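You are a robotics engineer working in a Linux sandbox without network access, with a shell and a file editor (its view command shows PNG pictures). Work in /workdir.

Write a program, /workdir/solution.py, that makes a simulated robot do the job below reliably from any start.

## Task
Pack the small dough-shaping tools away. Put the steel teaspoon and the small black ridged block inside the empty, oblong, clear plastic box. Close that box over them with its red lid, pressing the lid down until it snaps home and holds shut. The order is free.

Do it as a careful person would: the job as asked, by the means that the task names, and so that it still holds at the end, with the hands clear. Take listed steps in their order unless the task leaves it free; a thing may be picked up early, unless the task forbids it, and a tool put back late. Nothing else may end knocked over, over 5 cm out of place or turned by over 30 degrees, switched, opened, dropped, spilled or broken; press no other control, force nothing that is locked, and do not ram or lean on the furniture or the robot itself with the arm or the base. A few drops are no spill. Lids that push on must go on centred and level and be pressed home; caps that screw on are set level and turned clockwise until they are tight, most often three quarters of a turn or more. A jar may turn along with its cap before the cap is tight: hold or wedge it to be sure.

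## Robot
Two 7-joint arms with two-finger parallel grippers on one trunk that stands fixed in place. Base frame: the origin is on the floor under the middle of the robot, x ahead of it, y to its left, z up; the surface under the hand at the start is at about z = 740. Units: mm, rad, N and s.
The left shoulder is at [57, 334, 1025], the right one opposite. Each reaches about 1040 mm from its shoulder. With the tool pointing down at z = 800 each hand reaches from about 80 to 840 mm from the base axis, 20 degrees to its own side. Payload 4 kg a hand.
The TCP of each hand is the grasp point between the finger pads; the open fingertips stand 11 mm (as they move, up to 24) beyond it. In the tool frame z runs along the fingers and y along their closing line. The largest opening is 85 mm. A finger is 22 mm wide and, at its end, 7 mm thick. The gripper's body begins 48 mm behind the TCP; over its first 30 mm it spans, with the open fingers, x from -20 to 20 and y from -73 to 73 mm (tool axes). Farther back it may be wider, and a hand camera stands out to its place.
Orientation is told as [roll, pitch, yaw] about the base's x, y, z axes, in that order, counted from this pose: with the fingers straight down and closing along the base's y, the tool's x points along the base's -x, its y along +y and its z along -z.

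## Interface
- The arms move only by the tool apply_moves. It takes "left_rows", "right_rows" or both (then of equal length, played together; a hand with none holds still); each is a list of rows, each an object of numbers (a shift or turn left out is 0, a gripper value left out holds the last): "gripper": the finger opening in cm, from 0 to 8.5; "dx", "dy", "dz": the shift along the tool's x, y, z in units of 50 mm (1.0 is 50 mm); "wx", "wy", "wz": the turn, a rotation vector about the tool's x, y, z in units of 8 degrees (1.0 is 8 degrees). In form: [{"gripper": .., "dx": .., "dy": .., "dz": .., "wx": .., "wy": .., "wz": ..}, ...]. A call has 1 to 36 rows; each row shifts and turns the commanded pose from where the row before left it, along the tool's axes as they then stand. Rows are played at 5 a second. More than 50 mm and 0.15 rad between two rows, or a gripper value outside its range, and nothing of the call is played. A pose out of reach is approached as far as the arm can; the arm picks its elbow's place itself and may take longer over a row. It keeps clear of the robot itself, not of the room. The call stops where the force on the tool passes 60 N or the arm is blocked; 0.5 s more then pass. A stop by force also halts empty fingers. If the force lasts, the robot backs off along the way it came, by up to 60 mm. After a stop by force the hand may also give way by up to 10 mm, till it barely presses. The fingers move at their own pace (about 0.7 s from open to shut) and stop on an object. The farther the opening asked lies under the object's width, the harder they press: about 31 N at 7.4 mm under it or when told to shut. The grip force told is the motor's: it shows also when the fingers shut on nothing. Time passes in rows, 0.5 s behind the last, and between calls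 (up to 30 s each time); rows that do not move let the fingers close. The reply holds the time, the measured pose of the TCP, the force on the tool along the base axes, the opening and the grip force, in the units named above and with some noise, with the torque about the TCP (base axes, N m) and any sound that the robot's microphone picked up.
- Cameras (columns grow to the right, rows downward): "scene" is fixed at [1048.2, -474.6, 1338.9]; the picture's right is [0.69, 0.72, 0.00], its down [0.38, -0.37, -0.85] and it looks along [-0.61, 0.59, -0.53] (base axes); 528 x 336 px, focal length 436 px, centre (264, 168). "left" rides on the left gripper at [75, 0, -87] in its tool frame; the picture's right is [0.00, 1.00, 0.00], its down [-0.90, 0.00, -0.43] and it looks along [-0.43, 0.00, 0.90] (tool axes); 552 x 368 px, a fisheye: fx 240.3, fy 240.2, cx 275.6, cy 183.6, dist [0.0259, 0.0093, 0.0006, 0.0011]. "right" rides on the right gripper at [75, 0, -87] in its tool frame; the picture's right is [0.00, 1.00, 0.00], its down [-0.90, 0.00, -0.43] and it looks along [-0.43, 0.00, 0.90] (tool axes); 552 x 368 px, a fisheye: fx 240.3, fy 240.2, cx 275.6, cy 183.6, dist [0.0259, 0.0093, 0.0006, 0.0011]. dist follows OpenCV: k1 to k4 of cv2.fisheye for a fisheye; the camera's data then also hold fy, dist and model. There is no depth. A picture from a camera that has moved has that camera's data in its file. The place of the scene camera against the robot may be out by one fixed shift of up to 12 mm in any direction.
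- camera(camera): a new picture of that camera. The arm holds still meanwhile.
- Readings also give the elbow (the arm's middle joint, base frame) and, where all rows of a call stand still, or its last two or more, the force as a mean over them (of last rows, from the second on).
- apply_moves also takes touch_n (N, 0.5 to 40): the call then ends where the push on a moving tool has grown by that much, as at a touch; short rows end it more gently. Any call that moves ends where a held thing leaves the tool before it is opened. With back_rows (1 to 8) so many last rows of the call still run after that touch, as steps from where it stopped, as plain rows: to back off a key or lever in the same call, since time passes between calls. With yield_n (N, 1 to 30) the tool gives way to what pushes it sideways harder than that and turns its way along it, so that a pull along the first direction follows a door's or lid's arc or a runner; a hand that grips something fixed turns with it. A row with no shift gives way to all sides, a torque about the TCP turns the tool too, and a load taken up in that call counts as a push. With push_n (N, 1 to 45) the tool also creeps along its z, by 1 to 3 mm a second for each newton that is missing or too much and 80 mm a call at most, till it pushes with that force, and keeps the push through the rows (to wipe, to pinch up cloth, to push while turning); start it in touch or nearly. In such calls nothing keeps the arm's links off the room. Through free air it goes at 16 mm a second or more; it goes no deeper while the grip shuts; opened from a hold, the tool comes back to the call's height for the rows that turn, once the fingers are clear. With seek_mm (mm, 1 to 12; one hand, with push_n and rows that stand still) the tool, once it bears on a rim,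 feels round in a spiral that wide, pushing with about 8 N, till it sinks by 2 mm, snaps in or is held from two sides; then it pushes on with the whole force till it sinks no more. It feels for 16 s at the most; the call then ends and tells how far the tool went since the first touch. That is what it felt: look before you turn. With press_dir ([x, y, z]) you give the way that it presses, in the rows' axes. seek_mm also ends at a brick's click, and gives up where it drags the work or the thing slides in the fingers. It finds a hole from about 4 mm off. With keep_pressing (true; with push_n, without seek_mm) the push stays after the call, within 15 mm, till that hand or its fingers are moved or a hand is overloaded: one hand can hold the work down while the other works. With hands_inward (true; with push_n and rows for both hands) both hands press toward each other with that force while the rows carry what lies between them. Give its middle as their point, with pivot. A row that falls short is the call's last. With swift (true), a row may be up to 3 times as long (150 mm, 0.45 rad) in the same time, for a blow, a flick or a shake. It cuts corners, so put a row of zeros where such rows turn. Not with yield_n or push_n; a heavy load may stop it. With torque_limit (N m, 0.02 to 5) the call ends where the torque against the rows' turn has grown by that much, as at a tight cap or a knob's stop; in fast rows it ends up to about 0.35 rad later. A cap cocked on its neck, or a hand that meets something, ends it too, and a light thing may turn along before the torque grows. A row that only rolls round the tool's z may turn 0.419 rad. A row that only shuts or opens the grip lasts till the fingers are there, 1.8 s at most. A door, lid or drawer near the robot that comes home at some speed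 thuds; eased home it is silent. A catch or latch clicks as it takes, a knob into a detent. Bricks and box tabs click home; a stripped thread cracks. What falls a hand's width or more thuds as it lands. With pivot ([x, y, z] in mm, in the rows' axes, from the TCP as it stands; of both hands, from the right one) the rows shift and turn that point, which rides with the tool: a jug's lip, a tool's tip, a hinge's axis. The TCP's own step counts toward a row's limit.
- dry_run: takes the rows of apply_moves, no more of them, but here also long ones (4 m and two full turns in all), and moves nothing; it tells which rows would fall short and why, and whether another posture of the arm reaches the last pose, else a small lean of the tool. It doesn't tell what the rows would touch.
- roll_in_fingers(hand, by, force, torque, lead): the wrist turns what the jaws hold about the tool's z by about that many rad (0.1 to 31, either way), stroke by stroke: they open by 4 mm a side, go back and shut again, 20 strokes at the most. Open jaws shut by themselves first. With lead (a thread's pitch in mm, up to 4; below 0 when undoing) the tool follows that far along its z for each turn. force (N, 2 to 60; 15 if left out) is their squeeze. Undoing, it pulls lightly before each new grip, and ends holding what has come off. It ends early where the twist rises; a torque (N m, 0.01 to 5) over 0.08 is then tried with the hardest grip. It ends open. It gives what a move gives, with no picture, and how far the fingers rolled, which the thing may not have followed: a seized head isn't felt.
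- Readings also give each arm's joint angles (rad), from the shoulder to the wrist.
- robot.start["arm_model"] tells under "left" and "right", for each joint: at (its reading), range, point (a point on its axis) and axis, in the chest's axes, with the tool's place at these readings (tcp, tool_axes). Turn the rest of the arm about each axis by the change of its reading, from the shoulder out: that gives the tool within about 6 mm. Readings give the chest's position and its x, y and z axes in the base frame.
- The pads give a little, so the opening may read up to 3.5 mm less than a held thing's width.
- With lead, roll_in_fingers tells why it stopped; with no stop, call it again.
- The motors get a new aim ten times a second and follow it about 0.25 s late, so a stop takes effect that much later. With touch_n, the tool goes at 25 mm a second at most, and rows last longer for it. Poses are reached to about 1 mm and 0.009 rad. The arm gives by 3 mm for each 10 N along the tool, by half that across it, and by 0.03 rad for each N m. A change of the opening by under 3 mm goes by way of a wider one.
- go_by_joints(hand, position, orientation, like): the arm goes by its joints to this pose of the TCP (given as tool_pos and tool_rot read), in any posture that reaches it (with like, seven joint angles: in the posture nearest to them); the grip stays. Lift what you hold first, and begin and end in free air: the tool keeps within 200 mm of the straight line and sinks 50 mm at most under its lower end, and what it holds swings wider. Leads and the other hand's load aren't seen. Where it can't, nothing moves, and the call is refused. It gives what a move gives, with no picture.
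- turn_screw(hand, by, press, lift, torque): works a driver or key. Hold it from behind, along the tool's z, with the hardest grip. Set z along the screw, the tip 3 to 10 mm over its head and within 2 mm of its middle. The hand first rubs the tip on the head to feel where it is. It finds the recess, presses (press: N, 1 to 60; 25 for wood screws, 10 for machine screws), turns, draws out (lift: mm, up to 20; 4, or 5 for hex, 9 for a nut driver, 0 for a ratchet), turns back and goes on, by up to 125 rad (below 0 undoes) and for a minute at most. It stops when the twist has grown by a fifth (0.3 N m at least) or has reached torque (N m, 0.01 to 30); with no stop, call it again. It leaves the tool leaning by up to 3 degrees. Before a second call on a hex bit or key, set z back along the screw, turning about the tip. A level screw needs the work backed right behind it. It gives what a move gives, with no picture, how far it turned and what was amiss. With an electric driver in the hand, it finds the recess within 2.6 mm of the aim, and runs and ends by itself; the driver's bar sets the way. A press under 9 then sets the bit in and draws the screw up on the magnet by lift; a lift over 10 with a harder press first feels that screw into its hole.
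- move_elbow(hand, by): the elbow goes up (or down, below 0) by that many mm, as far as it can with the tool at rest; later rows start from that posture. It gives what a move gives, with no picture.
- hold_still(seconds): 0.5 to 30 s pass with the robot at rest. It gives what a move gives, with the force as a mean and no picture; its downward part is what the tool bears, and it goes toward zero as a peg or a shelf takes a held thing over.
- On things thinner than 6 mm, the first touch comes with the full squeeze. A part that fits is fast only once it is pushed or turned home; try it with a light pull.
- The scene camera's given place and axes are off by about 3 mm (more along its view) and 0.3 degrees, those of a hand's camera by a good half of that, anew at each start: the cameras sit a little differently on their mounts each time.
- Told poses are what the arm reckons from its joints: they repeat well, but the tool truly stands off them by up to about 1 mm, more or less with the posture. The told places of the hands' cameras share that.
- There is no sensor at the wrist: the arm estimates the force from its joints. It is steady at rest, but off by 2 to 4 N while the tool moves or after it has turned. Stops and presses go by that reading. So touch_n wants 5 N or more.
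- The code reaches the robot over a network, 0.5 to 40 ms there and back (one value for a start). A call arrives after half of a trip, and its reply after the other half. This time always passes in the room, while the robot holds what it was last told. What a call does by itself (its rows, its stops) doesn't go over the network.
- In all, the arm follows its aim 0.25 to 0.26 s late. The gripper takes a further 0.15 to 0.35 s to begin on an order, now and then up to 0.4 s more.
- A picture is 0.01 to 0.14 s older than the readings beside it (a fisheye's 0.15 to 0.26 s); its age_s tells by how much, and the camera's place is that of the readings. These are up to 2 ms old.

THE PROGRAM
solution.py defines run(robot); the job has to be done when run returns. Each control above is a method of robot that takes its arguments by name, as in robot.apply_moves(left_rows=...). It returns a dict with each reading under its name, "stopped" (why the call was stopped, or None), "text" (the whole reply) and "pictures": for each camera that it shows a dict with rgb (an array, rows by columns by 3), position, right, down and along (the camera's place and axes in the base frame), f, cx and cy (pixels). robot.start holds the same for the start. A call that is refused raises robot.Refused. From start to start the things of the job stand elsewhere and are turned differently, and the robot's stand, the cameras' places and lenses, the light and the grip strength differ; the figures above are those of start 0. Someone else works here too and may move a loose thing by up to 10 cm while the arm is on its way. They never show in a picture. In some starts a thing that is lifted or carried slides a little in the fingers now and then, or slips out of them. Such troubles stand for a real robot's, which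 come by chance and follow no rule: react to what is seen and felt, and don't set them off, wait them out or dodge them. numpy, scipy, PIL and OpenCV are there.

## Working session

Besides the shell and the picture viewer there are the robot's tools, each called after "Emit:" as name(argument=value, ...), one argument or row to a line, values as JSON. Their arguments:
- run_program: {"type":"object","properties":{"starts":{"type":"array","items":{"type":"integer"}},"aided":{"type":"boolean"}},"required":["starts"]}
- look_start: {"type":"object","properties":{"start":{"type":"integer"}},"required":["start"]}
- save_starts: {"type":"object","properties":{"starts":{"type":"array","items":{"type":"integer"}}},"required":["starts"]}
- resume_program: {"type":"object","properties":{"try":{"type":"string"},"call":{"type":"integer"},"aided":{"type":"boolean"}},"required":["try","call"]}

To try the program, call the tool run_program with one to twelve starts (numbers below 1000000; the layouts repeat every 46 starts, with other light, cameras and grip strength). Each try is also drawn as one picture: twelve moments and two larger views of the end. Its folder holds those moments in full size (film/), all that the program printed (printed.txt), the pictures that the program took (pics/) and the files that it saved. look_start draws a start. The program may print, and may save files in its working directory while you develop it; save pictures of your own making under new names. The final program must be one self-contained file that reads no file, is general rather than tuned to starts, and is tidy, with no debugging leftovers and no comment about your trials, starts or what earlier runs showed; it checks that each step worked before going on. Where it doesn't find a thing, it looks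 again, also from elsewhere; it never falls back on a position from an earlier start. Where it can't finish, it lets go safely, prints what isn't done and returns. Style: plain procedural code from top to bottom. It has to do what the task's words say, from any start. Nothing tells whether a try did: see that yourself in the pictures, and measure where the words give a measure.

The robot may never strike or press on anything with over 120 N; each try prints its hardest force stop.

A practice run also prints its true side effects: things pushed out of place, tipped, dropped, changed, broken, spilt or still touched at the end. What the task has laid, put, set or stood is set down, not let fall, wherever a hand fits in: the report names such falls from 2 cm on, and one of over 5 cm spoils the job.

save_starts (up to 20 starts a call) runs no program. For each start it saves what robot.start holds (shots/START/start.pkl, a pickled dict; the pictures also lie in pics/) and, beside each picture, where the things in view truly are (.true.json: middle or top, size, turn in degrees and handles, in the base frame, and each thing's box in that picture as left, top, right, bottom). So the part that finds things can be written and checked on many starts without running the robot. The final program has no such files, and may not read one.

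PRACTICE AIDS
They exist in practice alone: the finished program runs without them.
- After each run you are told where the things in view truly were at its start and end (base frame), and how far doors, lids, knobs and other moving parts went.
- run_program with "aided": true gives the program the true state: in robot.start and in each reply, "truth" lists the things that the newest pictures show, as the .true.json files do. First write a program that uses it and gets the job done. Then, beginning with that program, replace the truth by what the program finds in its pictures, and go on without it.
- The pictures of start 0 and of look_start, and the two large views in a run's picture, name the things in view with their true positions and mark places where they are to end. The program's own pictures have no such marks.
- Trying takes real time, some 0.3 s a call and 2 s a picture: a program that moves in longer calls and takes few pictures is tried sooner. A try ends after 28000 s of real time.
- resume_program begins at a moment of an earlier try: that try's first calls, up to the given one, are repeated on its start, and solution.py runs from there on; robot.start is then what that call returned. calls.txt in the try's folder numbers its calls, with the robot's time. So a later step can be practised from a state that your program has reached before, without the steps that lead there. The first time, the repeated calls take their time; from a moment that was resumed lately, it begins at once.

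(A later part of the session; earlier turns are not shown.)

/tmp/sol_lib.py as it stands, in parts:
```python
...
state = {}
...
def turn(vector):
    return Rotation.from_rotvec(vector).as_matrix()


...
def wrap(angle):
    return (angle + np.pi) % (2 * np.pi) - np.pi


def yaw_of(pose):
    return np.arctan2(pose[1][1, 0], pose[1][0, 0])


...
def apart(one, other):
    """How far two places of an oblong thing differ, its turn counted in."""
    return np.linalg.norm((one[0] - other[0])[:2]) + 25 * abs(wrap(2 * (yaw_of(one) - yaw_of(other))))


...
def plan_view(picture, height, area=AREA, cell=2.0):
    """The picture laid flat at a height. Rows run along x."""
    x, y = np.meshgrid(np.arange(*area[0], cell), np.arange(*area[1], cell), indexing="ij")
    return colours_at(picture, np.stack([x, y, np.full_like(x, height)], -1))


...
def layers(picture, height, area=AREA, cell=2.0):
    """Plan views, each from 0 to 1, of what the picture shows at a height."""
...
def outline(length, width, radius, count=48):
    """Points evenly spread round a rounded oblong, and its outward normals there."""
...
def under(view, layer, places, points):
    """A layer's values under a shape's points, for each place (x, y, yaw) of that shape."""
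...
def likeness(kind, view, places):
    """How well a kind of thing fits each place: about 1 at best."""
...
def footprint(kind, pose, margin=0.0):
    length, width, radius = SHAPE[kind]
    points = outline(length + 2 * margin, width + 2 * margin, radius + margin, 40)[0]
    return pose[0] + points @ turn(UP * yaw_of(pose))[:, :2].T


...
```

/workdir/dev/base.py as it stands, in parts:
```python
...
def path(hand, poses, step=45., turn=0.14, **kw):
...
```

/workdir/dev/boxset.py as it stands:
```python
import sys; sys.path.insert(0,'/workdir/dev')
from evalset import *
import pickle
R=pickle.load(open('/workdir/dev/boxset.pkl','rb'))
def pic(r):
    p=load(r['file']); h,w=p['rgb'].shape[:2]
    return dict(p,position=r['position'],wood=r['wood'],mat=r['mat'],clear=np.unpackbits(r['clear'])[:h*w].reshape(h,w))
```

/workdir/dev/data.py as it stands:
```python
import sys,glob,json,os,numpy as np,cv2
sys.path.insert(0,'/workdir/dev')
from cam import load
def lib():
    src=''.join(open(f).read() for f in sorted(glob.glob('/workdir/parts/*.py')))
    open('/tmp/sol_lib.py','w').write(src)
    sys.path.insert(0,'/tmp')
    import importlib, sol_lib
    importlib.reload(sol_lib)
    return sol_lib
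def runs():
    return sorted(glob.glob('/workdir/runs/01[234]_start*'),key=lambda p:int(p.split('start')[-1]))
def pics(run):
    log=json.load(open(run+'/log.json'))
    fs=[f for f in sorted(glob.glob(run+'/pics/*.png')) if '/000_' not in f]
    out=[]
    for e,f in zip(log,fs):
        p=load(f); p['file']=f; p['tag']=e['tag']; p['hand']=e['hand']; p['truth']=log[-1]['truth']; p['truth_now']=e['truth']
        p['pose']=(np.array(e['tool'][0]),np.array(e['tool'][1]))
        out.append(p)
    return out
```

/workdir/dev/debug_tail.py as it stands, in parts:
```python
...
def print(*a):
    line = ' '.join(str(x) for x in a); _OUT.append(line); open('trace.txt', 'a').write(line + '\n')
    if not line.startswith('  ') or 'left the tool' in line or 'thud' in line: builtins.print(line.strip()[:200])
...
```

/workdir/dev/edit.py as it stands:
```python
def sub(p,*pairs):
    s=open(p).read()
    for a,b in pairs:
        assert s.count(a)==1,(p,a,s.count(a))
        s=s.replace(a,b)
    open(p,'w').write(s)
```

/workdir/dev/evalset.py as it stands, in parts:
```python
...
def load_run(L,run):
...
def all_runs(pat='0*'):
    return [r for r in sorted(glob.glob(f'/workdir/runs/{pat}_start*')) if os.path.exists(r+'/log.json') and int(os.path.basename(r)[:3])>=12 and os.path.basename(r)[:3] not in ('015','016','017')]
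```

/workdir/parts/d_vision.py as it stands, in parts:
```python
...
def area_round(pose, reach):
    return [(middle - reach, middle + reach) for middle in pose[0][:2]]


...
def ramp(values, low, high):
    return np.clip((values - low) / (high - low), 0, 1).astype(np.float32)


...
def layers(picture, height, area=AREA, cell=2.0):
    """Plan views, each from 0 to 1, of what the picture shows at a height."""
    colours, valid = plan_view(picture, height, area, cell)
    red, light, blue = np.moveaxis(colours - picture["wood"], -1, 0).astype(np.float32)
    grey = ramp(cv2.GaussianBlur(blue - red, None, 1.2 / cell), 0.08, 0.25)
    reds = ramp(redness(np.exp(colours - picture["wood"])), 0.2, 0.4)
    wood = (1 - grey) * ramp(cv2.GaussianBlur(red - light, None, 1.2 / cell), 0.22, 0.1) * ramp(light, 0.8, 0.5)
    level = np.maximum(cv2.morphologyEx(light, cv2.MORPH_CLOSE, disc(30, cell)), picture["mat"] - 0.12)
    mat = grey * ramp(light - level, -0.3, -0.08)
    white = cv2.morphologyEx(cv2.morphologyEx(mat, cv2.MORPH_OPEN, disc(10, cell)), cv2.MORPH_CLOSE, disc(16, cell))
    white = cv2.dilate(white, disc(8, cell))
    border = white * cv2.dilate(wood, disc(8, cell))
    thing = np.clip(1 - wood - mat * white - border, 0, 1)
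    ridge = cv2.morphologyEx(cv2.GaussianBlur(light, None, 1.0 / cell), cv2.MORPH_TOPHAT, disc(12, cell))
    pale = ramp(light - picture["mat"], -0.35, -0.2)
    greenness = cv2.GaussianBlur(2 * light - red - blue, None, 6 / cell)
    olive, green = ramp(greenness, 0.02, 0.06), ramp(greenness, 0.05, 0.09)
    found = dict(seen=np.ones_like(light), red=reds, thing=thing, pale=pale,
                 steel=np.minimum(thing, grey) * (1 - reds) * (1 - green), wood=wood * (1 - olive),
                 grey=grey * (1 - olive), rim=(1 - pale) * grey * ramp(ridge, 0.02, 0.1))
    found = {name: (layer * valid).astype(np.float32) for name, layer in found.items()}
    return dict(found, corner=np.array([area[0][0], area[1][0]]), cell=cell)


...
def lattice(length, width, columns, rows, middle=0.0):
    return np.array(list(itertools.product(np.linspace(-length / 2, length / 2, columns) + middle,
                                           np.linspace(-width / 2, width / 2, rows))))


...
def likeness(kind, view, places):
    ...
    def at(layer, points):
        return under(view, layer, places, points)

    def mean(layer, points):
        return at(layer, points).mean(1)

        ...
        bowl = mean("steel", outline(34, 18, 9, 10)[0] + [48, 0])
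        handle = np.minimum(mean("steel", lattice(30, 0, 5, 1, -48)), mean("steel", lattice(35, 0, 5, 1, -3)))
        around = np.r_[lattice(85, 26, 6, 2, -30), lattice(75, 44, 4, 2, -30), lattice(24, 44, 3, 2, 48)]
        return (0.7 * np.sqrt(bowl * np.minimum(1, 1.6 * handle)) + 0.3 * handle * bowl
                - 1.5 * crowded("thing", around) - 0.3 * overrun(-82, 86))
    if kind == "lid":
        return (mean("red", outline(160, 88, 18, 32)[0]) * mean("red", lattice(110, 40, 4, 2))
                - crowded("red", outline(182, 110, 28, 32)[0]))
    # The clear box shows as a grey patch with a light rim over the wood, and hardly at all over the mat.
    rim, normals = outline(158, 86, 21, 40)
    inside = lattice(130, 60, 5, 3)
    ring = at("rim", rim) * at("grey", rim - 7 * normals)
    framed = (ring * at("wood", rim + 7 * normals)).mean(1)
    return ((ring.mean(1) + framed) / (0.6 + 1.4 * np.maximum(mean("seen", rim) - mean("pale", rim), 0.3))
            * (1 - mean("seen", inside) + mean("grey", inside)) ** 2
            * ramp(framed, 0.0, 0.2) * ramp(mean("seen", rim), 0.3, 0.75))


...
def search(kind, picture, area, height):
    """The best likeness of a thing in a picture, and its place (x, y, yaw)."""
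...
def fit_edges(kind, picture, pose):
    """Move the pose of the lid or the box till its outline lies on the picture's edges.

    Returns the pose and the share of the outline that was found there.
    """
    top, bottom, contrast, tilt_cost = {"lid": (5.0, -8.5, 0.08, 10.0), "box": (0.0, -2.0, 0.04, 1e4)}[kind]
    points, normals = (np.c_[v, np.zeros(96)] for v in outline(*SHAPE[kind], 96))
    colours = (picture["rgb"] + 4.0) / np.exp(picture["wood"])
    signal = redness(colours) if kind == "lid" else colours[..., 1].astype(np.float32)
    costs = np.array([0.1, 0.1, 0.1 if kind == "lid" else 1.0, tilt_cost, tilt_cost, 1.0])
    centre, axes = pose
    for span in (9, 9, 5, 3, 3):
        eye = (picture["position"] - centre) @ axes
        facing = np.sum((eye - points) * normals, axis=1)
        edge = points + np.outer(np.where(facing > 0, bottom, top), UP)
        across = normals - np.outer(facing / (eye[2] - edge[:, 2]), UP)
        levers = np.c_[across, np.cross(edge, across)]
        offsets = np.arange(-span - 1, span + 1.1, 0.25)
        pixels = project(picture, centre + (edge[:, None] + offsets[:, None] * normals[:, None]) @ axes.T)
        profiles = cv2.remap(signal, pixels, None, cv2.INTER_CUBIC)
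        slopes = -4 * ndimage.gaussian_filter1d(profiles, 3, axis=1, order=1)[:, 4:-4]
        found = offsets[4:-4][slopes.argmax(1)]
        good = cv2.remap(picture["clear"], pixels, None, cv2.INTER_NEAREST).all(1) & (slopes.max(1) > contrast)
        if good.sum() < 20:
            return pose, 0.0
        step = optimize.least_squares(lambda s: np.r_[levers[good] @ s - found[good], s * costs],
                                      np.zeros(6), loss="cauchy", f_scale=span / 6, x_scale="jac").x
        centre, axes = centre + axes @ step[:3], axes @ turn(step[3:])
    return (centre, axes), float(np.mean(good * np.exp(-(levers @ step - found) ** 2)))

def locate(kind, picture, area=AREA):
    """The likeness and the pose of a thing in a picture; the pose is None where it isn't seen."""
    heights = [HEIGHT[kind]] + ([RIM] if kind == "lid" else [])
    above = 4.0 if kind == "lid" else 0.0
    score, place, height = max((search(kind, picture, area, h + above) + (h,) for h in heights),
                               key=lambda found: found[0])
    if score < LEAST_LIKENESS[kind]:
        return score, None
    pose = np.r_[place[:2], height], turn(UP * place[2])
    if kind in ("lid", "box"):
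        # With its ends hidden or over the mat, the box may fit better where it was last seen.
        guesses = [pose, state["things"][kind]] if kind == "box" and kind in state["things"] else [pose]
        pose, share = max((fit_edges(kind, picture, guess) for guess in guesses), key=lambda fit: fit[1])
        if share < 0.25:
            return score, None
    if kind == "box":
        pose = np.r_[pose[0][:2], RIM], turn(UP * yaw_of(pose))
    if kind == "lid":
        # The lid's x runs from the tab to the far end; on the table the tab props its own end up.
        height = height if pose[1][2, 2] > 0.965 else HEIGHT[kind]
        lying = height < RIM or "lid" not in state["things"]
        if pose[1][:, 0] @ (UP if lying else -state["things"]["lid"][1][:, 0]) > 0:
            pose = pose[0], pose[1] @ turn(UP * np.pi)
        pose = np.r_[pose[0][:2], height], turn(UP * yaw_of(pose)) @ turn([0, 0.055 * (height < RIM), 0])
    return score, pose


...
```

View /tmp/m.png

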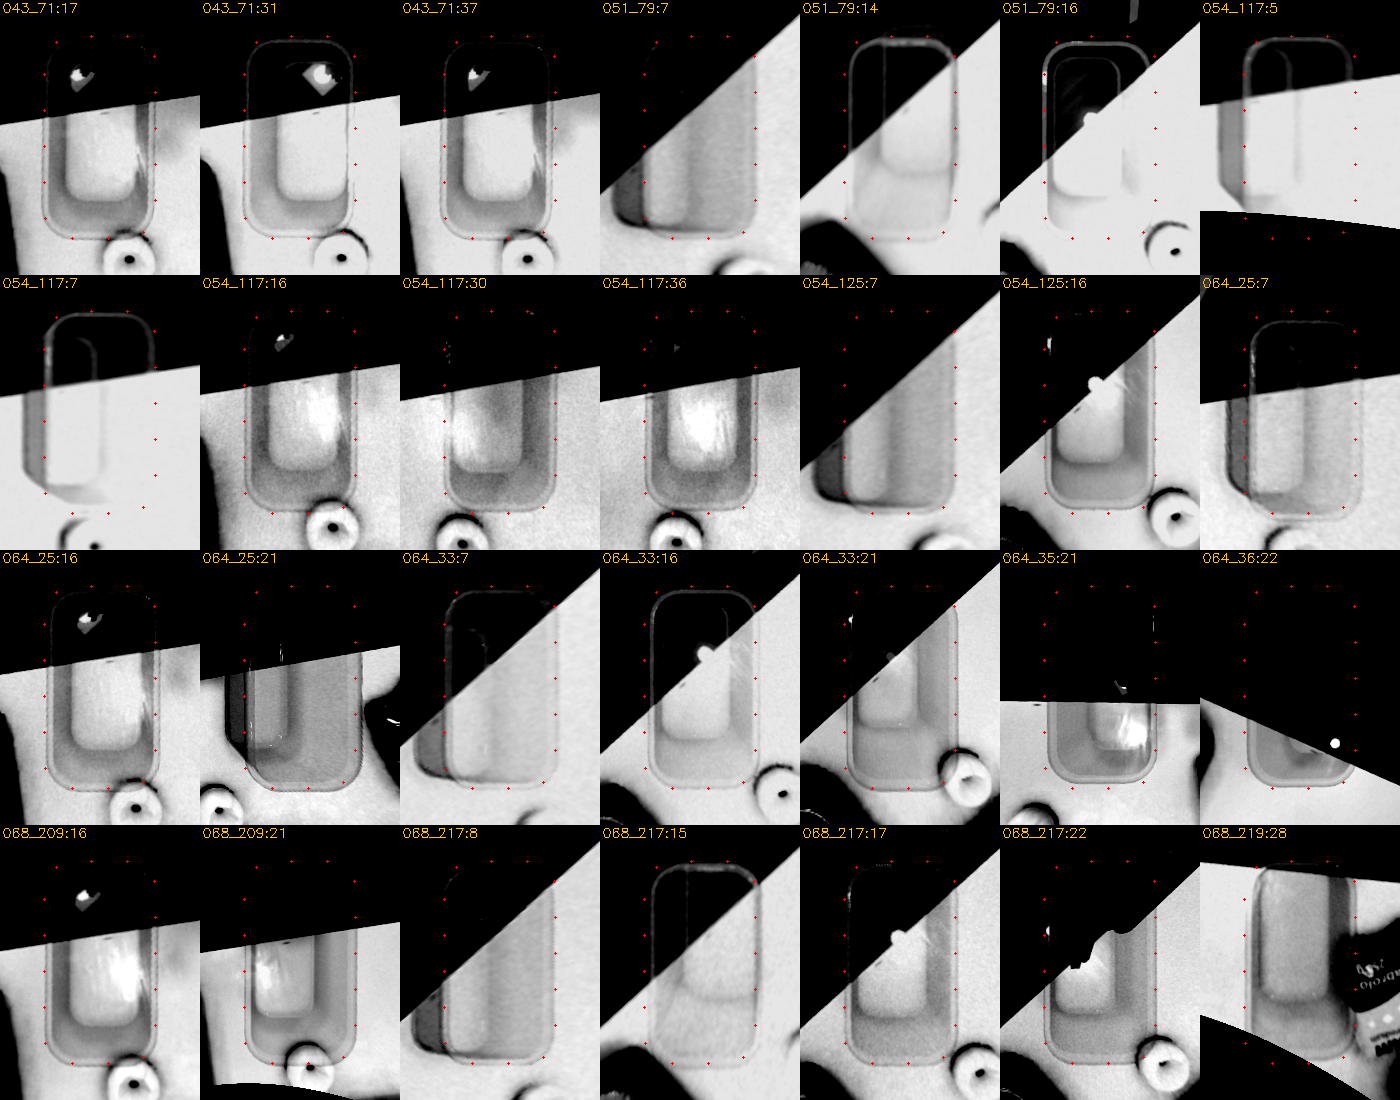

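```bash
cd /workdir; cat parts/*.py > /tmp/sol_old.py; cat > /tmp/e.py <<'PY'
import sys; sys.path.insert(0,'/workdir/dev')
from edit import sub
sub('/workdir/parts/d_vision.py',
('''    found = dict(seen=np.ones_like(light), red=reds, thing=thing, pale=pale,
''','''    found = dict(seen=np.ones_like(light), red=reds, thing=thing, pale=pale, light=cv2.blur(light, (2, 2)),
'''),
('''    # The clear box shows as a grey patch with a light rim over the wood, and hardly at all over the mat.
''','''    # The clear box shows as a grey patch with a light rim over the wood, and only dims the mat a little.
'''),
('''    return ((ring.mean(1) + framed) / (0.6 + 1.4 * np.maximum(mean("seen", rim) - mean("pale", rim), 0.3))
            * (1 - mean("seen", inside) + mean("grey", inside)) ** 2
            * ramp(framed, 0.0, 0.2) * ramp(mean("seen", rim), 0.3, 0.75))
''','''    on_wood = ((ring.mean(1) + framed) / (0.6 + 1.4 * np.maximum(mean("seen", rim) - mean("pale", rim), 0.3))
               * ramp(framed, 0.0, 0.2))
    dimming = at("light", rim + 5 * normals) - at("light", rim - 4 * normals)
    dimmed = ramp(dimming, 0.01, 0.04) * ramp(dimming, 0.45, 0.3) * at("pale", rim + 5 * normals)
    on_mat = (dimmed.mean(1) + framed) / np.maximum(mean("seen", rim), 0.7) - 0.25
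    return (np.maximum(on_wood, on_mat) * (1 - mean("seen", inside) + mean("grey", inside)) ** 2
            * ramp(mean("seen", rim), 0.3, 0.75))
'''),
('''        slopes = -4 * ndimage.gaussian_filter1d(profiles, 3, axis=1, order=1)[:, 4:-4]
''','''        if kind == "box":
            profiles[profiles[:, -1] > np.exp(picture["mat"] - 0.3)] *= -1  # over the mat it is the darker side
        slopes = -4 * ndimage.gaussian_filter1d(profiles, 3, axis=1, order=1)[:, 4:-4]
'''))
PY
python /tmp/e.py; cat > dev/t_mat.py <<'PY'
import sys; sys.path.insert(0,'/workdir/dev')
from boxset import *
from multiprocessing import Pool
L=lib(); import sol_old as O
np.set_printoptions(precision=1,suppress=True)
def work(r):
    p=pic(r); out=[]
    for M in (O,L):
        M.state['things']={}
        s,a=M.search('box',p,M.area_round(r['tp'],160),M.RIM)
        if a is None: out.append((0,999,0,999)); continue
        g=(np.r_[a[:2],M.RIM],M.turn(M.UP*a[2])); b,sh=M.fit_edges('box',p,g)
        out.append((s,M.apart(g,r['tp']),sh,M.apart(b,r['tp'])))
    return out
if __name__=='__main__':
    lo,hi,step=float(sys.argv[1]),float(sys.argv[2]),int(sys.argv[3])
    S=[r for r in R if lo<=r['pale']/r['seen']<hi or (lo>0 and r['run']=='068_start219' and 27<r['n']<86)][::step]
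    with Pool(2) as P: A=np.array(P.map(work,S))
    for i,name in enumerate(('old','new')):
        a=A[:,i]; ok=(a[:,0]>=.25)&(a[:,2]>=.25)
        print(name,len(a),'found',ok.sum(),'err>6',(a[ok,3]>6).sum(),'err>12',(a[ok,3]>12).sum(),'median %.2f'%np.median(a[ok,3]),'share %.2f'%np.median(a[ok,2]))
    for r,a in zip(S,A):
        ok=(a[:,0]>=.25)&(a[:,2]>=.25)
        if ok[0]!=ok[1] or (a[ok,3]>6).any() or (len(sys.argv)>4): print(r['run'],r['n'],'pale %.2f d %.0f'%(r['pale']/r['seen'],np.linalg.norm((r['position']-r['tp'][0])[:2])),' | '.join('%.2f %5.1f %.2f %5.1f'%tuple(x) for x in a))
PY
OMP_NUM_THREADS=1 timeout 570 python dev/t_mat.py 0.1 1.1 1
```

```text
old 169 found 154 err>6 30 err>12 11 median 3.28 share 0.55
new 169 found 165 err>6 31 err>12 9 median 3.23 share 0.63
026_start9 14 pale 0.15 d 358 0.65   4.8 0.63  10.5 | 0.65   4.8 0.66   8.7
028_start55 14 pale 0.16 d 358 0.64   7.1 0.63   9.8 | 0.64   7.1 0.64  10.0
043_start101 12 pale 0.12 d 372 0.33   6.6 0.41   5.6 | 0.33   6.6 0.44   6.7
043_start101 14 pale 0.15 d 357 0.64   6.8 0.63   7.1 | 0.64   6.8 0.68   7.2
043_start102 7 pale 0.30 d 319 0.43   3.8 0.51   6.5 | 0.43   3.8 0.65   2.0
043_start75 12 pale 0.11 d 363 0.62   4.0 0.49  11.9 | 0.62   4.0 0.50  11.6
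051_start79 14 pale 0.55 d 261 0.48   3.9 0.47  15.2 | 0.48   3.9 0.54   2.4
051_start79 16 pale 0.58 d 71 0.49   6.4 0.35   4.5 | 0.49   6.4 0.26   7.2
051_start81 6 pale 0.18 d 348 0.30   3.7 0.37   6.1 | 0.30   3.7 0.39   7.5
054_start121 14 pale 0.25 d 351 0.56   7.3 0.54  13.4 | 0.56   7.3 0.59   5.7
054_start125 14 pale 0.50 d 261 0.53   4.9 0.32   8.5 | 0.53   4.9 0.69   3.5
054_start127 12 pale 0.21 d 201 0.44   5.9 0.37   3.7 | 0.44   5.9 0.40  11.7
064_start13 53 pale 0.12 d 106 0.54   6.1 0.32   8.1 | 0.54   6.1 0.37   8.2
064_start25 5 pale 0.40 d 244 0.51   7.8 0.51   9.0 | 0.51   7.8 0.53   9.7
064_start25 7 pale 0.56 d 217 0.55   9.5 0.55   8.1 | 0.55   9.5 0.58   6.4
064_start25 12 pale 0.16 d 284 0.43  11.6 0.53   2.1 | 0.43  11.6 0.38   6.0
064_start25 21 pale 0.67 d 115 0.09   5.0 0.50   2.9 | 0.31 115.9 0.31  96.2
064_start29 12 pale 0.12 d 362 0.56   7.3 0.52  11.9 | 0.56   7.3 0.51  11.2
064_start29 14 pale 0.29 d 353 0.58  10.2 0.61  11.3 | 0.58  10.2 0.62  11.2
064_start33 14 pale 0.50 d 262 0.31   8.6 0.50  10.6 | 0.35   7.4 0.43   5.0
064_start33 21 pale 0.77 d 72 0.29 127.7 0.18 127.3 | 0.59   5.7 0.64   2.4
064_start35 21 pale 0.69 d 45 0.22  23.7 0.32  35.1 | 0.47   3.5 0.55   3.9
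064_start36 12 pale 0.25 d 337 0.57   7.2 0.54  13.2 | 0.57   7.2 0.41   4.2
064_start36 14 pale 0.27 d 325 0.61   8.5 0.55   9.0 | 0.61   8.5 0.65   5.8
064_start36 22 pale 0.50 d 44 0.45  20.6 0.32  14.5 | 0.45  20.6 0.40  17.2
064_start82 57 pale 0.23 d 9 0.54  32.3 0.46  19.5 | 0.54  32.3 0.47  14.6
064_start82 72 pale 0.30 d 57 0.34  26.8 0.37  24.5 | 0.34  26.8 0.37  37.8
064_start9 14 pale 0.15 d 358 0.66   4.0 0.65  10.7 | 0.66   4.0 0.66   9.7
068_start193 14 pale 0.15 d 358 0.68   4.4 0.59   8.1 | 0.68   4.4 0.63   9.0
068_start209 5 pale 0.37 d 243 0.51   7.4 0.56  10.2 | 0.51   7.4 0.62   3.8
068_start209 7 pale 0.46 d 216 0.56   7.0 0.55   6.5 | 0.56   7.0 0.73   3.4
068_start209 12 pale 0.20 d 284 0.43   9.7 0.52   2.5 | 0.43   9.7 0.41  10.1
068_start213 12 pale 0.13 d 362 0.59   3.3 0.51  14.0 | 0.59   3.3 0.52  13.3
068_start213 14 pale 0.26 d 352 0.63   4.8 0.60  13.1 | 0.63   4.8 0.58   3.0
068_start217 15 pale 0.52 d 263 0.50   6.0 0.34   8.9 | 0.50   6.0 0.64   5.2
068_start217 22 pale 0.77 d 48 0.16  20.5 0.42  35.9 | 0.58   8.5 0.54   1.1
068_start219 28 pale 0.60 d 117 0.25   2.3 0.45   1.8 | 0.48   4.9 0.53  11.2
068_start219 30 pale 0.69 d 139 0.06 112.1 0.32 108.8 | 0.51   6.0 0.64  13.4
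068_start219 32 pale 0.68 d 131 0.11   1.8 0.31   2.2 | 0.42 119.3 0.26 149.5
068_start219 46 pale 0.80 d 173 0.04 130.5 0.31 122.4 | 0.37  13.7 0.37   2.4
068_start219 59 pale 0.34 d 260 0.04  69.5 0.17  90.6 | 0.27  34.6 0.33  23.3
068_start219 72 pale 0.68 d 150 0.05   3.1 0.35  15.4 | 0.34   5.1 0.50  10.2
068_start219 78 pale 0.60 d 117 0.27   2.1 0.50   1.9 | 0.49   5.8 0.51  11.1
068_start219 89 pale 0.68 d 58 0.06  46.3 0.18  35.7 | 0.47   2.1 0.53   0.5
068_start220 12 pale 0.23 d 337 0.51   7.1 0.49  14.6 | 0.51   7.1 0.47   7.6
068_start220 14 pale 0.26 d 327 0.55   5.8 0.53  13.1 | 0.55   5.8 0.57   7.0
068_start220 22 pale 0.52 d 46 0.43  28.9 0.34  25.8 | 0.43  28.9 0.41  28.5
```

```bash
cd /workdir && cat > dev/show_mat.py <<'PY'
import sys; sys.path.insert(0,'/workdir/dev')
from boxset import *
L=lib(); np.set_printoptions(precision=1,suppress=True)
ims=[]
for key in sys.argv[1:]:
    run,n=key.split(':'); run=run.replace('_','_start')
    r=[r for r in R if r['run']==run and r['n']==int(n)][0]
    p=pic(r); tp=r['tp']; L.state['things']={}
    s,a=L.search('box',p,L.area_round(tp,160),L.RIM)
    g=(np.r_[a[:2],L.RIM],L.turn(L.UP*a[2])); b,sh=L.fit_edges('box',p,g)
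    print(key,'%.2f %.2f'%(s,sh),(g[0]-tp[0])@tp[1],(b[0]-tp[0])@tp[1],np.degrees(L.wrap(2*(L.yaw_of(b)-L.yaw_of(tp)))/2).round(1))
    c,v=L.plan_view(p,L.RIM,L.area_round(tp,200),1.0); gr=c[...,1]; top=np.percentile(gr[v],90)
    im=cv2.cvtColor((np.clip((gr-top+.6)/.65,0,1)*255).astype(np.uint8),cv2.COLOR_GRAY2BGR)
    for pose,col in ((tp,(0,255,0)),(g,(255,128,0)),(b,(0,0,255))):
        for q in L.footprint('box',pose)-tp[0]: cv2.circle(im,(int(q[1]+200),int(q[0]+200)),1,col,-1)
    cv2.putText(im,key,(2,14),0,.5,(0,200,255),1); ims.append(im)
while len(ims)%4: ims.append(ims[0]*0)
cv2.imwrite('/tmp/m.png',np.vstack([np.hstack(ims[i:i+4]) for i in range(0,len(ims),4)]))
PY
python dev/show_mat.py 064_25:21 068_219:32 068_219:28 068_219:30 068_219:72 068_219:59 054_127:12 068_209:12
```

```text
064_25:21 0.31 0.31 [31.7 21.7  0. ] [21.8 14.4 15.3] -80.3
068_219:32 0.42 0.26 [48.5 84.7  0. ] [ 71.8 102.9 -40.3] 27.6
068_219:28 0.48 0.53 [0.6 4.7 0. ] [  9.7   4.4 -12.8] -0.5
068_219:30 0.51 0.64 [2.8 2.9 0. ] [ 11.7   6.  -11. ] -0.3
068_219:72 0.34 0.50 [1.4 2.7 0. ] [  8.5   5.4 -14.6] -0.2
068_219:59 0.27 0.33 [ -0.5 -29.3   0. ] [  2.3 -23.   -3. ] -0.1
054_127:12 0.44 0.40 [2.1 3.1 0. ] [-0.7 10.4 13.1] -1.4
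068_209:12 0.43 0.41 [0.6 7.2 0. ] [-1.8  9.3  8.1] -0.7
```

View /tmp/m.png

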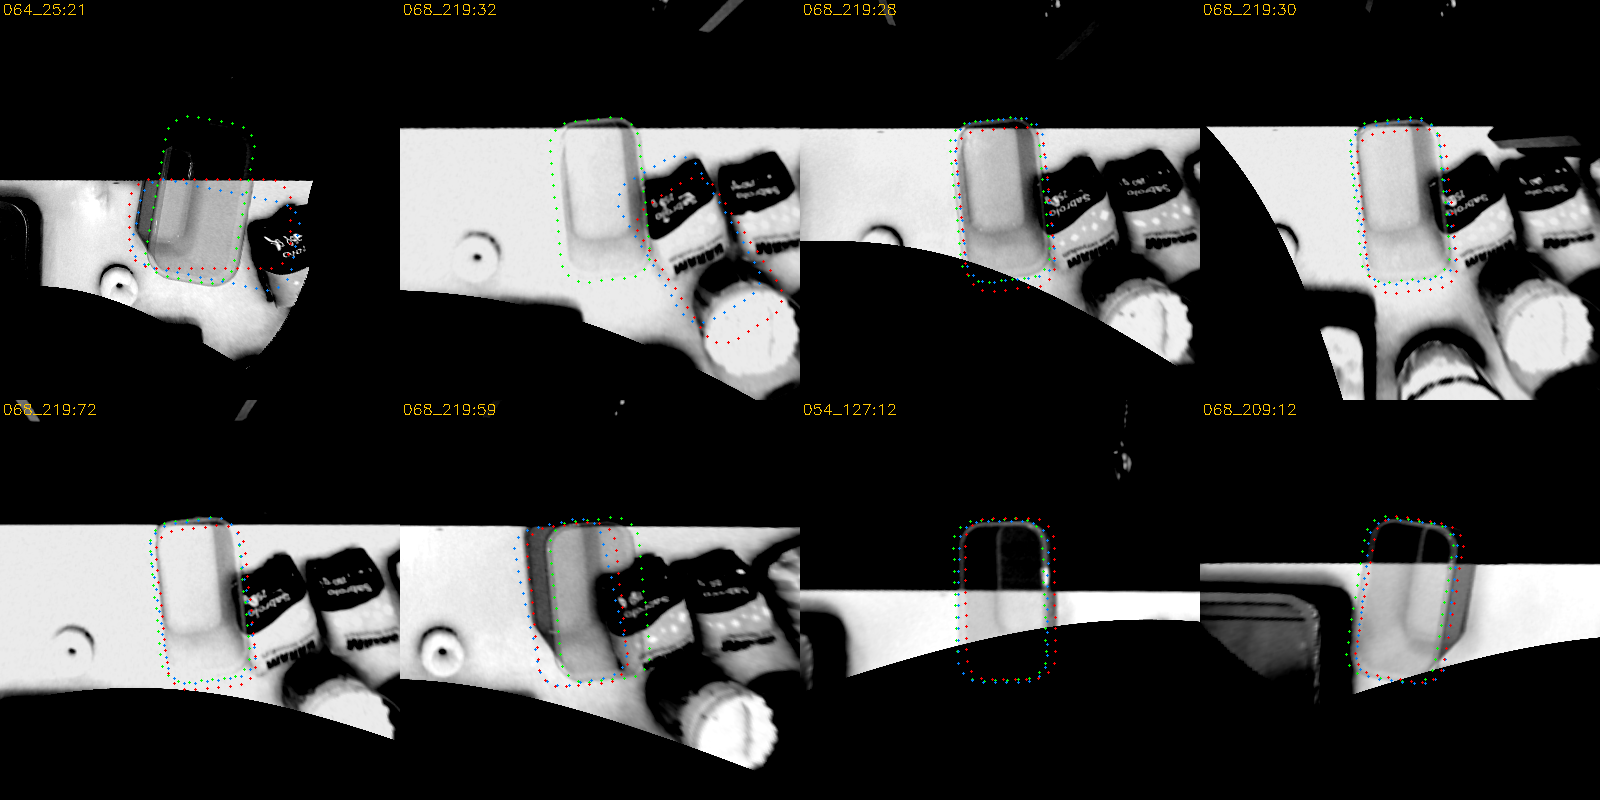

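```bash
cd /workdir && cat > /tmp/e.py <<'PY'
import sys; sys.path.insert(0,'/workdir/dev')
from edit import sub
sub('/workdir/parts/d_vision.py',
('''    on_mat = (dimmed.mean(1) + framed) / np.maximum(mean("seen", rim), 0.7) - 0.25
''','''    dark = ramp(at("light", lattice(130, 60, 9, 5)), 0.0, -0.1).mean(1)
    on_mat = (dimmed.mean(1) + framed) / np.maximum(mean("seen", rim), 0.7) - 0.25 - dark
'''),
('''0.1 if kind == "lid" else 1.0, tilt_cost''','''0.1 if kind == "lid" else 3.0, tilt_cost'''))
PY
python /tmp/e.py; OMP_NUM_THREADS=1 timeout 570 python dev/t_mat.py 0.1 1.1 1 | awk 'NR<=2 || $6<280'
```

```text
old 169 found 154 err>6 30 err>12 11 median 3.28 share 0.55
new 169 found 163 err>6 25 err>12 7 median 3.02 share 0.63
051_start79 14 pale 0.55 d 261 0.48   3.9 0.47  15.2 | 0.48   3.9 0.47   2.9
051_start79 16 pale 0.58 d 71 0.49   6.4 0.35   4.5 | 0.49   6.4 0.28   6.0
054_start125 14 pale 0.50 d 261 0.53   4.9 0.32   8.5 | 0.53   4.9 0.69   3.5
064_start13 53 pale 0.12 d 106 0.54   6.1 0.32   8.1 | 0.54   6.1 0.36   8.2
064_start25 5 pale 0.40 d 244 0.51   7.8 0.51   9.0 | 0.51   7.8 0.51   9.3
064_start25 7 pale 0.56 d 217 0.55   9.5 0.55   8.1 | 0.55   9.5 0.60   6.6
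064_start25 21 pale 0.67 d 115 0.09   5.0 0.50   2.9 | 0.28   9.9 0.47   3.7
064_start33 14 pale 0.50 d 262 0.31   8.6 0.50  10.6 | 0.35   7.4 0.43   5.1
064_start33 21 pale 0.77 d 72 0.29 127.7 0.18 127.3 | 0.59   5.7 0.64   2.5
064_start35 21 pale 0.69 d 45 0.22  23.7 0.32  35.1 | 0.47   3.5 0.56   3.8
064_start36 22 pale 0.50 d 44 0.45  20.6 0.32  14.5 | 0.45  20.6 0.39  17.7
064_start82 57 pale 0.23 d 9 0.54  32.3 0.46  19.5 | 0.54  32.3 0.47  14.6
064_start82 72 pale 0.30 d 57 0.34  26.8 0.37  24.5 | 0.34  26.8 0.41  18.7
068_start209 5 pale 0.37 d 243 0.51   7.4 0.56  10.2 | 0.51   7.4 0.62   3.9
068_start209 7 pale 0.46 d 216 0.56   7.0 0.55   6.5 | 0.56   7.0 0.73   3.4
068_start217 15 pale 0.52 d 263 0.50   6.0 0.34   8.9 | 0.50   6.0 0.60   4.9
068_start217 22 pale 0.77 d 48 0.16  20.5 0.42  35.9 | 0.58   8.5 0.53   1.1
068_start219 28 pale 0.60 d 117 0.25   2.3 0.45   1.8 | 0.48   4.2 0.50  10.6
068_start219 30 pale 0.69 d 139 0.06 112.1 0.32 108.8 | 0.51   6.0 0.64  13.5
068_start219 59 pale 0.34 d 260 0.04  69.5 0.17  90.6 | 0.27  34.6 0.34  23.3
068_start219 72 pale 0.68 d 150 0.05   3.1 0.35  15.4 | 0.34   5.1 0.48   9.6
068_start219 78 pale 0.60 d 117 0.27   2.1 0.50   1.9 | 0.49   5.8 0.51  10.7
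068_start219 89 pale 0.68 d 58 0.06  46.3 0.18  35.7 | 0.47   2.1 0.52   0.4
068_start220 22 pale 0.52 d 46 0.43  28.9 0.34  25.8 | 0.43  28.9 0.41  22.0
```

```bash
cd /workdir && OMP_NUM_THREADS=1 timeout 575 python dev/t_mat.py 0 0.1 4 | awk 'NR<=2 || $6<200'
```

```text
old 428 found 401 err>6 26 err>12 4 median 2.43 share 0.81
new 428 found 401 err>6 24 err>12 2 median 2.39 share 0.81
028_start49 63 pale 0.00 d 183 0.39  19.6 0.54   6.9 | 0.39  19.6 0.55   7.0
028_start56 63 pale 0.06 d 194 0.52   3.0 0.54   7.8 | 0.52   3.0 0.53   7.9
054_start125 56 pale 0.00 d 195 0.38   8.3 0.57   9.6 | 0.38   8.3 0.56   9.3
054_start127 52 pale 0.00 d 184 0.44   6.1 0.60   6.3 | 0.44   6.1 0.60   5.9
068_start219 120 pale 0.00 d 194 0.54   8.1 0.61   6.0 | 0.54   8.1 0.61   5.9
```

```bash
cd /workdir && cat > dev/t_mat_false.py <<'PY'
import sys; sys.path.insert(0,'/workdir/dev')
from evalset import *
from multiprocessing import Pool
L=lib(); np.set_printoptions(precision=1,suppress=True)
def work(run):
    out=[]; P=[]
    for p in load_run(L,run):
        if p['things']: break
        P.append(p)
    t=[p['truth']['box'] for p in P if 'box' in p['truth']][0]
    tp=(np.r_[t['centre'][:2],L.RIM],L.turn(L.UP*np.radians(t['yaw'])))
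    for p in P:
        if p['position'][0]<650: continue
        L.state['things']={}
        view=L.layers(p,L.RIM)
        share=cv2.blur(view['grey'],(36,36)); seen=cv2.blur(view['seen'],(36,36))
        spots=np.argwhere((share>0.65*np.maximum(seen,.4))[::2,::2])*4+view['corner']
        spots=spots[np.linalg.norm(spots-tp[0][:2],axis=1)>70][:30000]
        if not len(spots): continue
        yaws=np.arange(0,np.pi,np.radians(5))
        sc=np.array([L.likeness('box',view,np.c_[spots,np.full(len(spots),y)]) for y in yaws])
        i,j=np.unravel_index(sc.argmax(),sc.shape)
        out.append((float(sc.max()),p['run'],p['n'],spots[j].tolist(),round(np.degrees(yaws[i])),round(float(np.linalg.norm(spots[j]-p['position'][:2])))))
    return out
if __name__=='__main__':
    runs=sum((all_runs(k) for k in sys.argv[1:]),[])
    with Pool(2) as P: R=sorted(sum(P.map(work,runs),[]),reverse=True)
    print(len(R)); [print(r) for r in R[:12]]
PY
OMP_NUM_THREADS=1 timeout 575 python dev/t_mat_false.py 068 054 051
```

```text
216
(0.4391776919364929, '051_start111', 7, [1068.0, 208.0], 150, 434)
(0.37343305349349976, '054_start138', 7, [1068.0, 216.0], 150, 443)
(0.36902743577957153, '051_start77', 5, [908.0, -428.0], 90, 288)
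(0.3659023642539978, '068_start219', 7, [964.0, -428.0], 90, 281)
(0.3552740514278412, '068_start194', 7, [964.0, -428.0], 90, 280)
(0.35492101311683655, '054_start123', 7, [920.0, -428.0], 90, 267)
(0.3519078195095062, '054_start118', 5, [908.0, -428.0], 90, 288)
(0.34978044033050537, '068_start209', 7, [920.0, -224.0], 90, 86)
(0.3494821786880493, '051_start104', 7, [1008.0, -428.0], 90, 301)
(0.34919512271881104, '068_start197', 7, [964.0, -428.0], 90, 280)
(0.3416578471660614, '054_start123', 5, [908.0, -428.0], 90, 288)
(0.33813148736953735, '054_start124', 14, [976.0, -160.0], 90, 475)
```

```bash
cd /workdir && cat > /tmp/v.py <<'PY'
import sys; sys.path.insert(0,'/workdir/dev')
from evalset import *
L=lib(); np.set_printoptions(precision=1,suppress=True,linewidth=250)
ims=[]
for run,n,xy,yaw in [('051_start111', 7, [1068.0, 208.0], 150),('051_start77', 5, [908.0, -428.0], 90),('068_start219', 7, [964.0, -428.0], 90),('068_start209', 7, [920.0, -224.0], 90),('054_start124', 14, [976.0, -160.0], 90),('068_start219',28,[988,198],6),('068_start219',30,[990,197],6),('068_start219',72,[989,197],6)]:
    p=[p for p in load_run(L,'/workdir/runs/'+run) if p['n']==n][0]
    tp=(np.r_[xy,L.RIM],L.turn(L.UP*np.radians(yaw)))
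    c,v=L.plan_view(p,L.RIM,L.area_round(tp,150),.75); im=np.clip(np.exp(c)-4,0,255).astype(np.uint8)[...,::-1].copy()
    view=L.layers(p,L.RIM,L.area_round(tp,150)); pl=[[*xy,np.radians(yaw)]]
    at=lambda l,pts: L.under(view,l,pl,pts)[0]
    rim,nr=L.outline(158,86,21,40)
    fr=at('rim',rim)*at('grey',rim-7*nr)*at('wood',rim+7*nr)
    d=at('light',rim+5*nr)-at('light',rim-4*nr); dm=L.ramp(d,.01,.04)*L.ramp(d,.45,.3)*at('pale',rim+5*nr)
    for q,a,b in zip(rim@tp[1][:2,:2].T,fr,dm): cv2.circle(im,(int((q[1]+150)/.75),int((q[0]+150)/.75)),3,(0,int(255*a),int(255*b)),-1)
    print(run,n,'framed %.2f dimmed %.2f pale inside %.2f'%(fr.mean(),dm.mean(),at('pale',L.lattice(130,60,9,5)).mean()), 'light inside',np.percentile(at('light',L.lattice(130,60,9,5))-p['mat'],[10,30,50]).round(2).tolist())
    ims.append(im)
cv2.imwrite('/tmp/m.png',np.vstack([np.hstack(ims[i:i+4]) for i in range(0,len(ims),4)]))
PY
python /tmp/v.py
```

```text
051_start111 7 framed 0.00 dimmed 0.66 pale inside 0.31 light inside [-0.72, -0.56, -0.43]
051_start77 5 framed 0.24 dimmed 0.03 pale inside 0.00 light inside [-0.84, -0.52, -0.48]
068_start219 7 framed 0.27 dimmed 0.00 pale inside 0.00 light inside [-0.96, -0.79, -0.73]
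068_start209 7 framed 0.21 dimmed 0.16 pale inside 0.02 light inside [-1.09, -0.87, -0.8]
054_start124 14 framed 0.00 dimmed 0.47 pale inside 0.01 light inside [-1.03, -0.86, -0.76]
068_start219 28 framed 0.10 dimmed 0.52 pale inside 0.83 light inside [-0.36, -0.17, -0.11]
068_start219 30 framed 0.04 dimmed 0.66 pale inside 0.89 light inside [-0.23, -0.12, -0.07]
068_start219 72 framed 0.03 dimmed 0.44 pale inside 0.91 light inside [-0.18, -0.09, -0.03]
```

View /tmp/m.png

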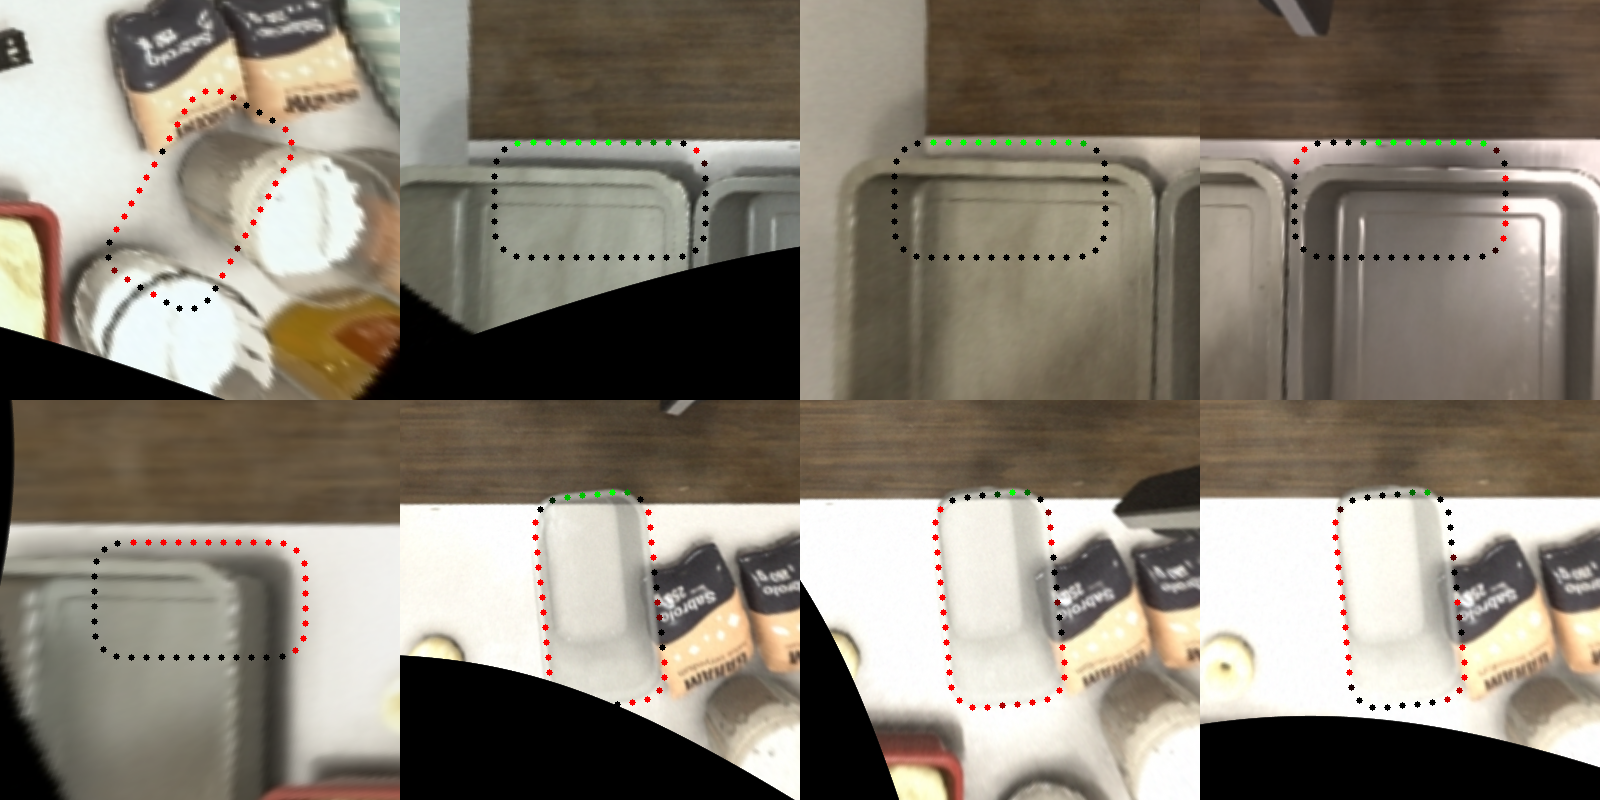

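```bash
cd /workdir && cat > /tmp/e.py <<'PY'
import sys; sys.path.insert(0,'/workdir/dev')
from edit import sub
sub('/workdir/parts/d_vision.py',
('''    dark = ramp(at("light", lattice(130, 60, 9, 5)), 0.0, -0.1).mean(1)
    on_mat = (dimmed.mean(1) + framed) / np.maximum(mean("seen", rim), 0.7) - 0.25 - dark
''','''    on_mat = (((dimmed.mean(1) + framed) / np.maximum(mean("seen", rim), 0.7) - 0.25)
              * ramp(mean("pale", inside), 0.4, 0.7))
'''))
PY
python /tmp/e.py; OMP_NUM_THREADS=1 timeout 570 python dev/t_mat.py 0.1 1.1 1 | awk 'NR<=2 || $6<200'; sed -i 's/^        i,j=np.unravel/        rim=L.lattice(130,60,5,3); sc=sc*np.array([L.under(view,"pale",np.c_[spots,np.full(len(spots),y)],rim).mean(1)>0.4 for y in yaws])\n        i,j=np.unravel/' dev/t_mat_false.py; OMP_NUM_THREADS=1 timeout 400 python dev/t_mat_false.py 068 054 051
```

```text
old 169 found 154 err>6 30 err>12 11 median 3.28 share 0.55
new 169 found 163 err>6 27 err>12 9 median 3.02 share 0.63
051_start79 16 pale 0.58 d 71 0.49   6.4 0.35   4.5 | 0.49   6.4 0.28   6.0
064_start13 53 pale 0.12 d 106 0.54   6.1 0.32   8.1 | 0.54   6.1 0.36   8.2
064_start25 21 pale 0.67 d 115 0.09   5.0 0.50   2.9 | 0.31 115.9 0.37  97.9
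064_start33 21 pale 0.77 d 72 0.29 127.7 0.18 127.3 | 0.59   6.1 0.64   2.6
064_start35 21 pale 0.69 d 45 0.22  23.7 0.32  35.1 | 0.30  59.1 0.36  42.1
064_start36 22 pale 0.50 d 44 0.45  20.6 0.32  14.5 | 0.45  20.6 0.39  17.7
064_start82 57 pale 0.23 d 9 0.54  32.3 0.46  19.5 | 0.54  32.3 0.47  14.6
064_start82 72 pale 0.30 d 57 0.34  26.8 0.37  24.5 | 0.34  26.8 0.41  18.7
068_start217 22 pale 0.77 d 48 0.16  20.5 0.42  35.9 | 0.39   9.2 0.54   1.1
068_start219 28 pale 0.60 d 117 0.25   2.3 0.45   1.8 | 0.48   5.0 0.53  10.9
068_start219 30 pale 0.69 d 139 0.06 112.1 0.32 108.8 | 0.51   6.0 0.64  13.5
068_start219 32 pale 0.68 d 131 0.11   1.8 0.31   2.2 | 0.29   7.8 0.47  13.0
068_start219 72 pale 0.68 d 150 0.05   3.1 0.35  15.4 | 0.34   5.1 0.48   9.6
068_start219 78 pale 0.60 d 117 0.27   2.1 0.50   1.9 | 0.49   6.0 0.51  10.8
068_start219 89 pale 0.68 d 58 0.06  46.3 0.18  35.7 | 0.47   2.1 0.52   0.4
068_start220 22 pale 0.52 d 46 0.43  28.9 0.34  25.8 | 0.43  28.9 0.41  22.0
216
(0.33404287695884705, '051_start80', 14, [1036.0, 472.0], 110, 251)
(0.3009495735168457, '068_start187', 14, [992.0, 512.0], 115, 253)
(0.28231751918792725, '054_start127', 14, [992.0, 512.0], 110, 254)
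(0.2763693034648895, '068_start193', 14, [1032.0, 424.0], 110, 218)
(0.27087321877479553, '068_start193', 7, [952.0, -12.0], 35, 186)
(0.2705754041671753, '051_start81', 15, [988.0, 504.0], 115, 246)
(0.2700395882129669, '051_start79', 14, [1040.0, 512.0], 110, 283)
(0.26958462595939636, '068_start219', 14, [992.0, 508.0], 110, 250)
(0.26813235878944397, '051_start109', 14, [1040.0, 472.0], 110, 254)
(0.2653074562549591, '054_start120', 15, [1036.0, 424.0], 110, 221)
(0.2613021731376648, '051_start114', 14, [992.0, 508.0], 115, 250)
(0.2590264081954956, '054_start118', 14, [948.0, 508.0], 110, 229)
```

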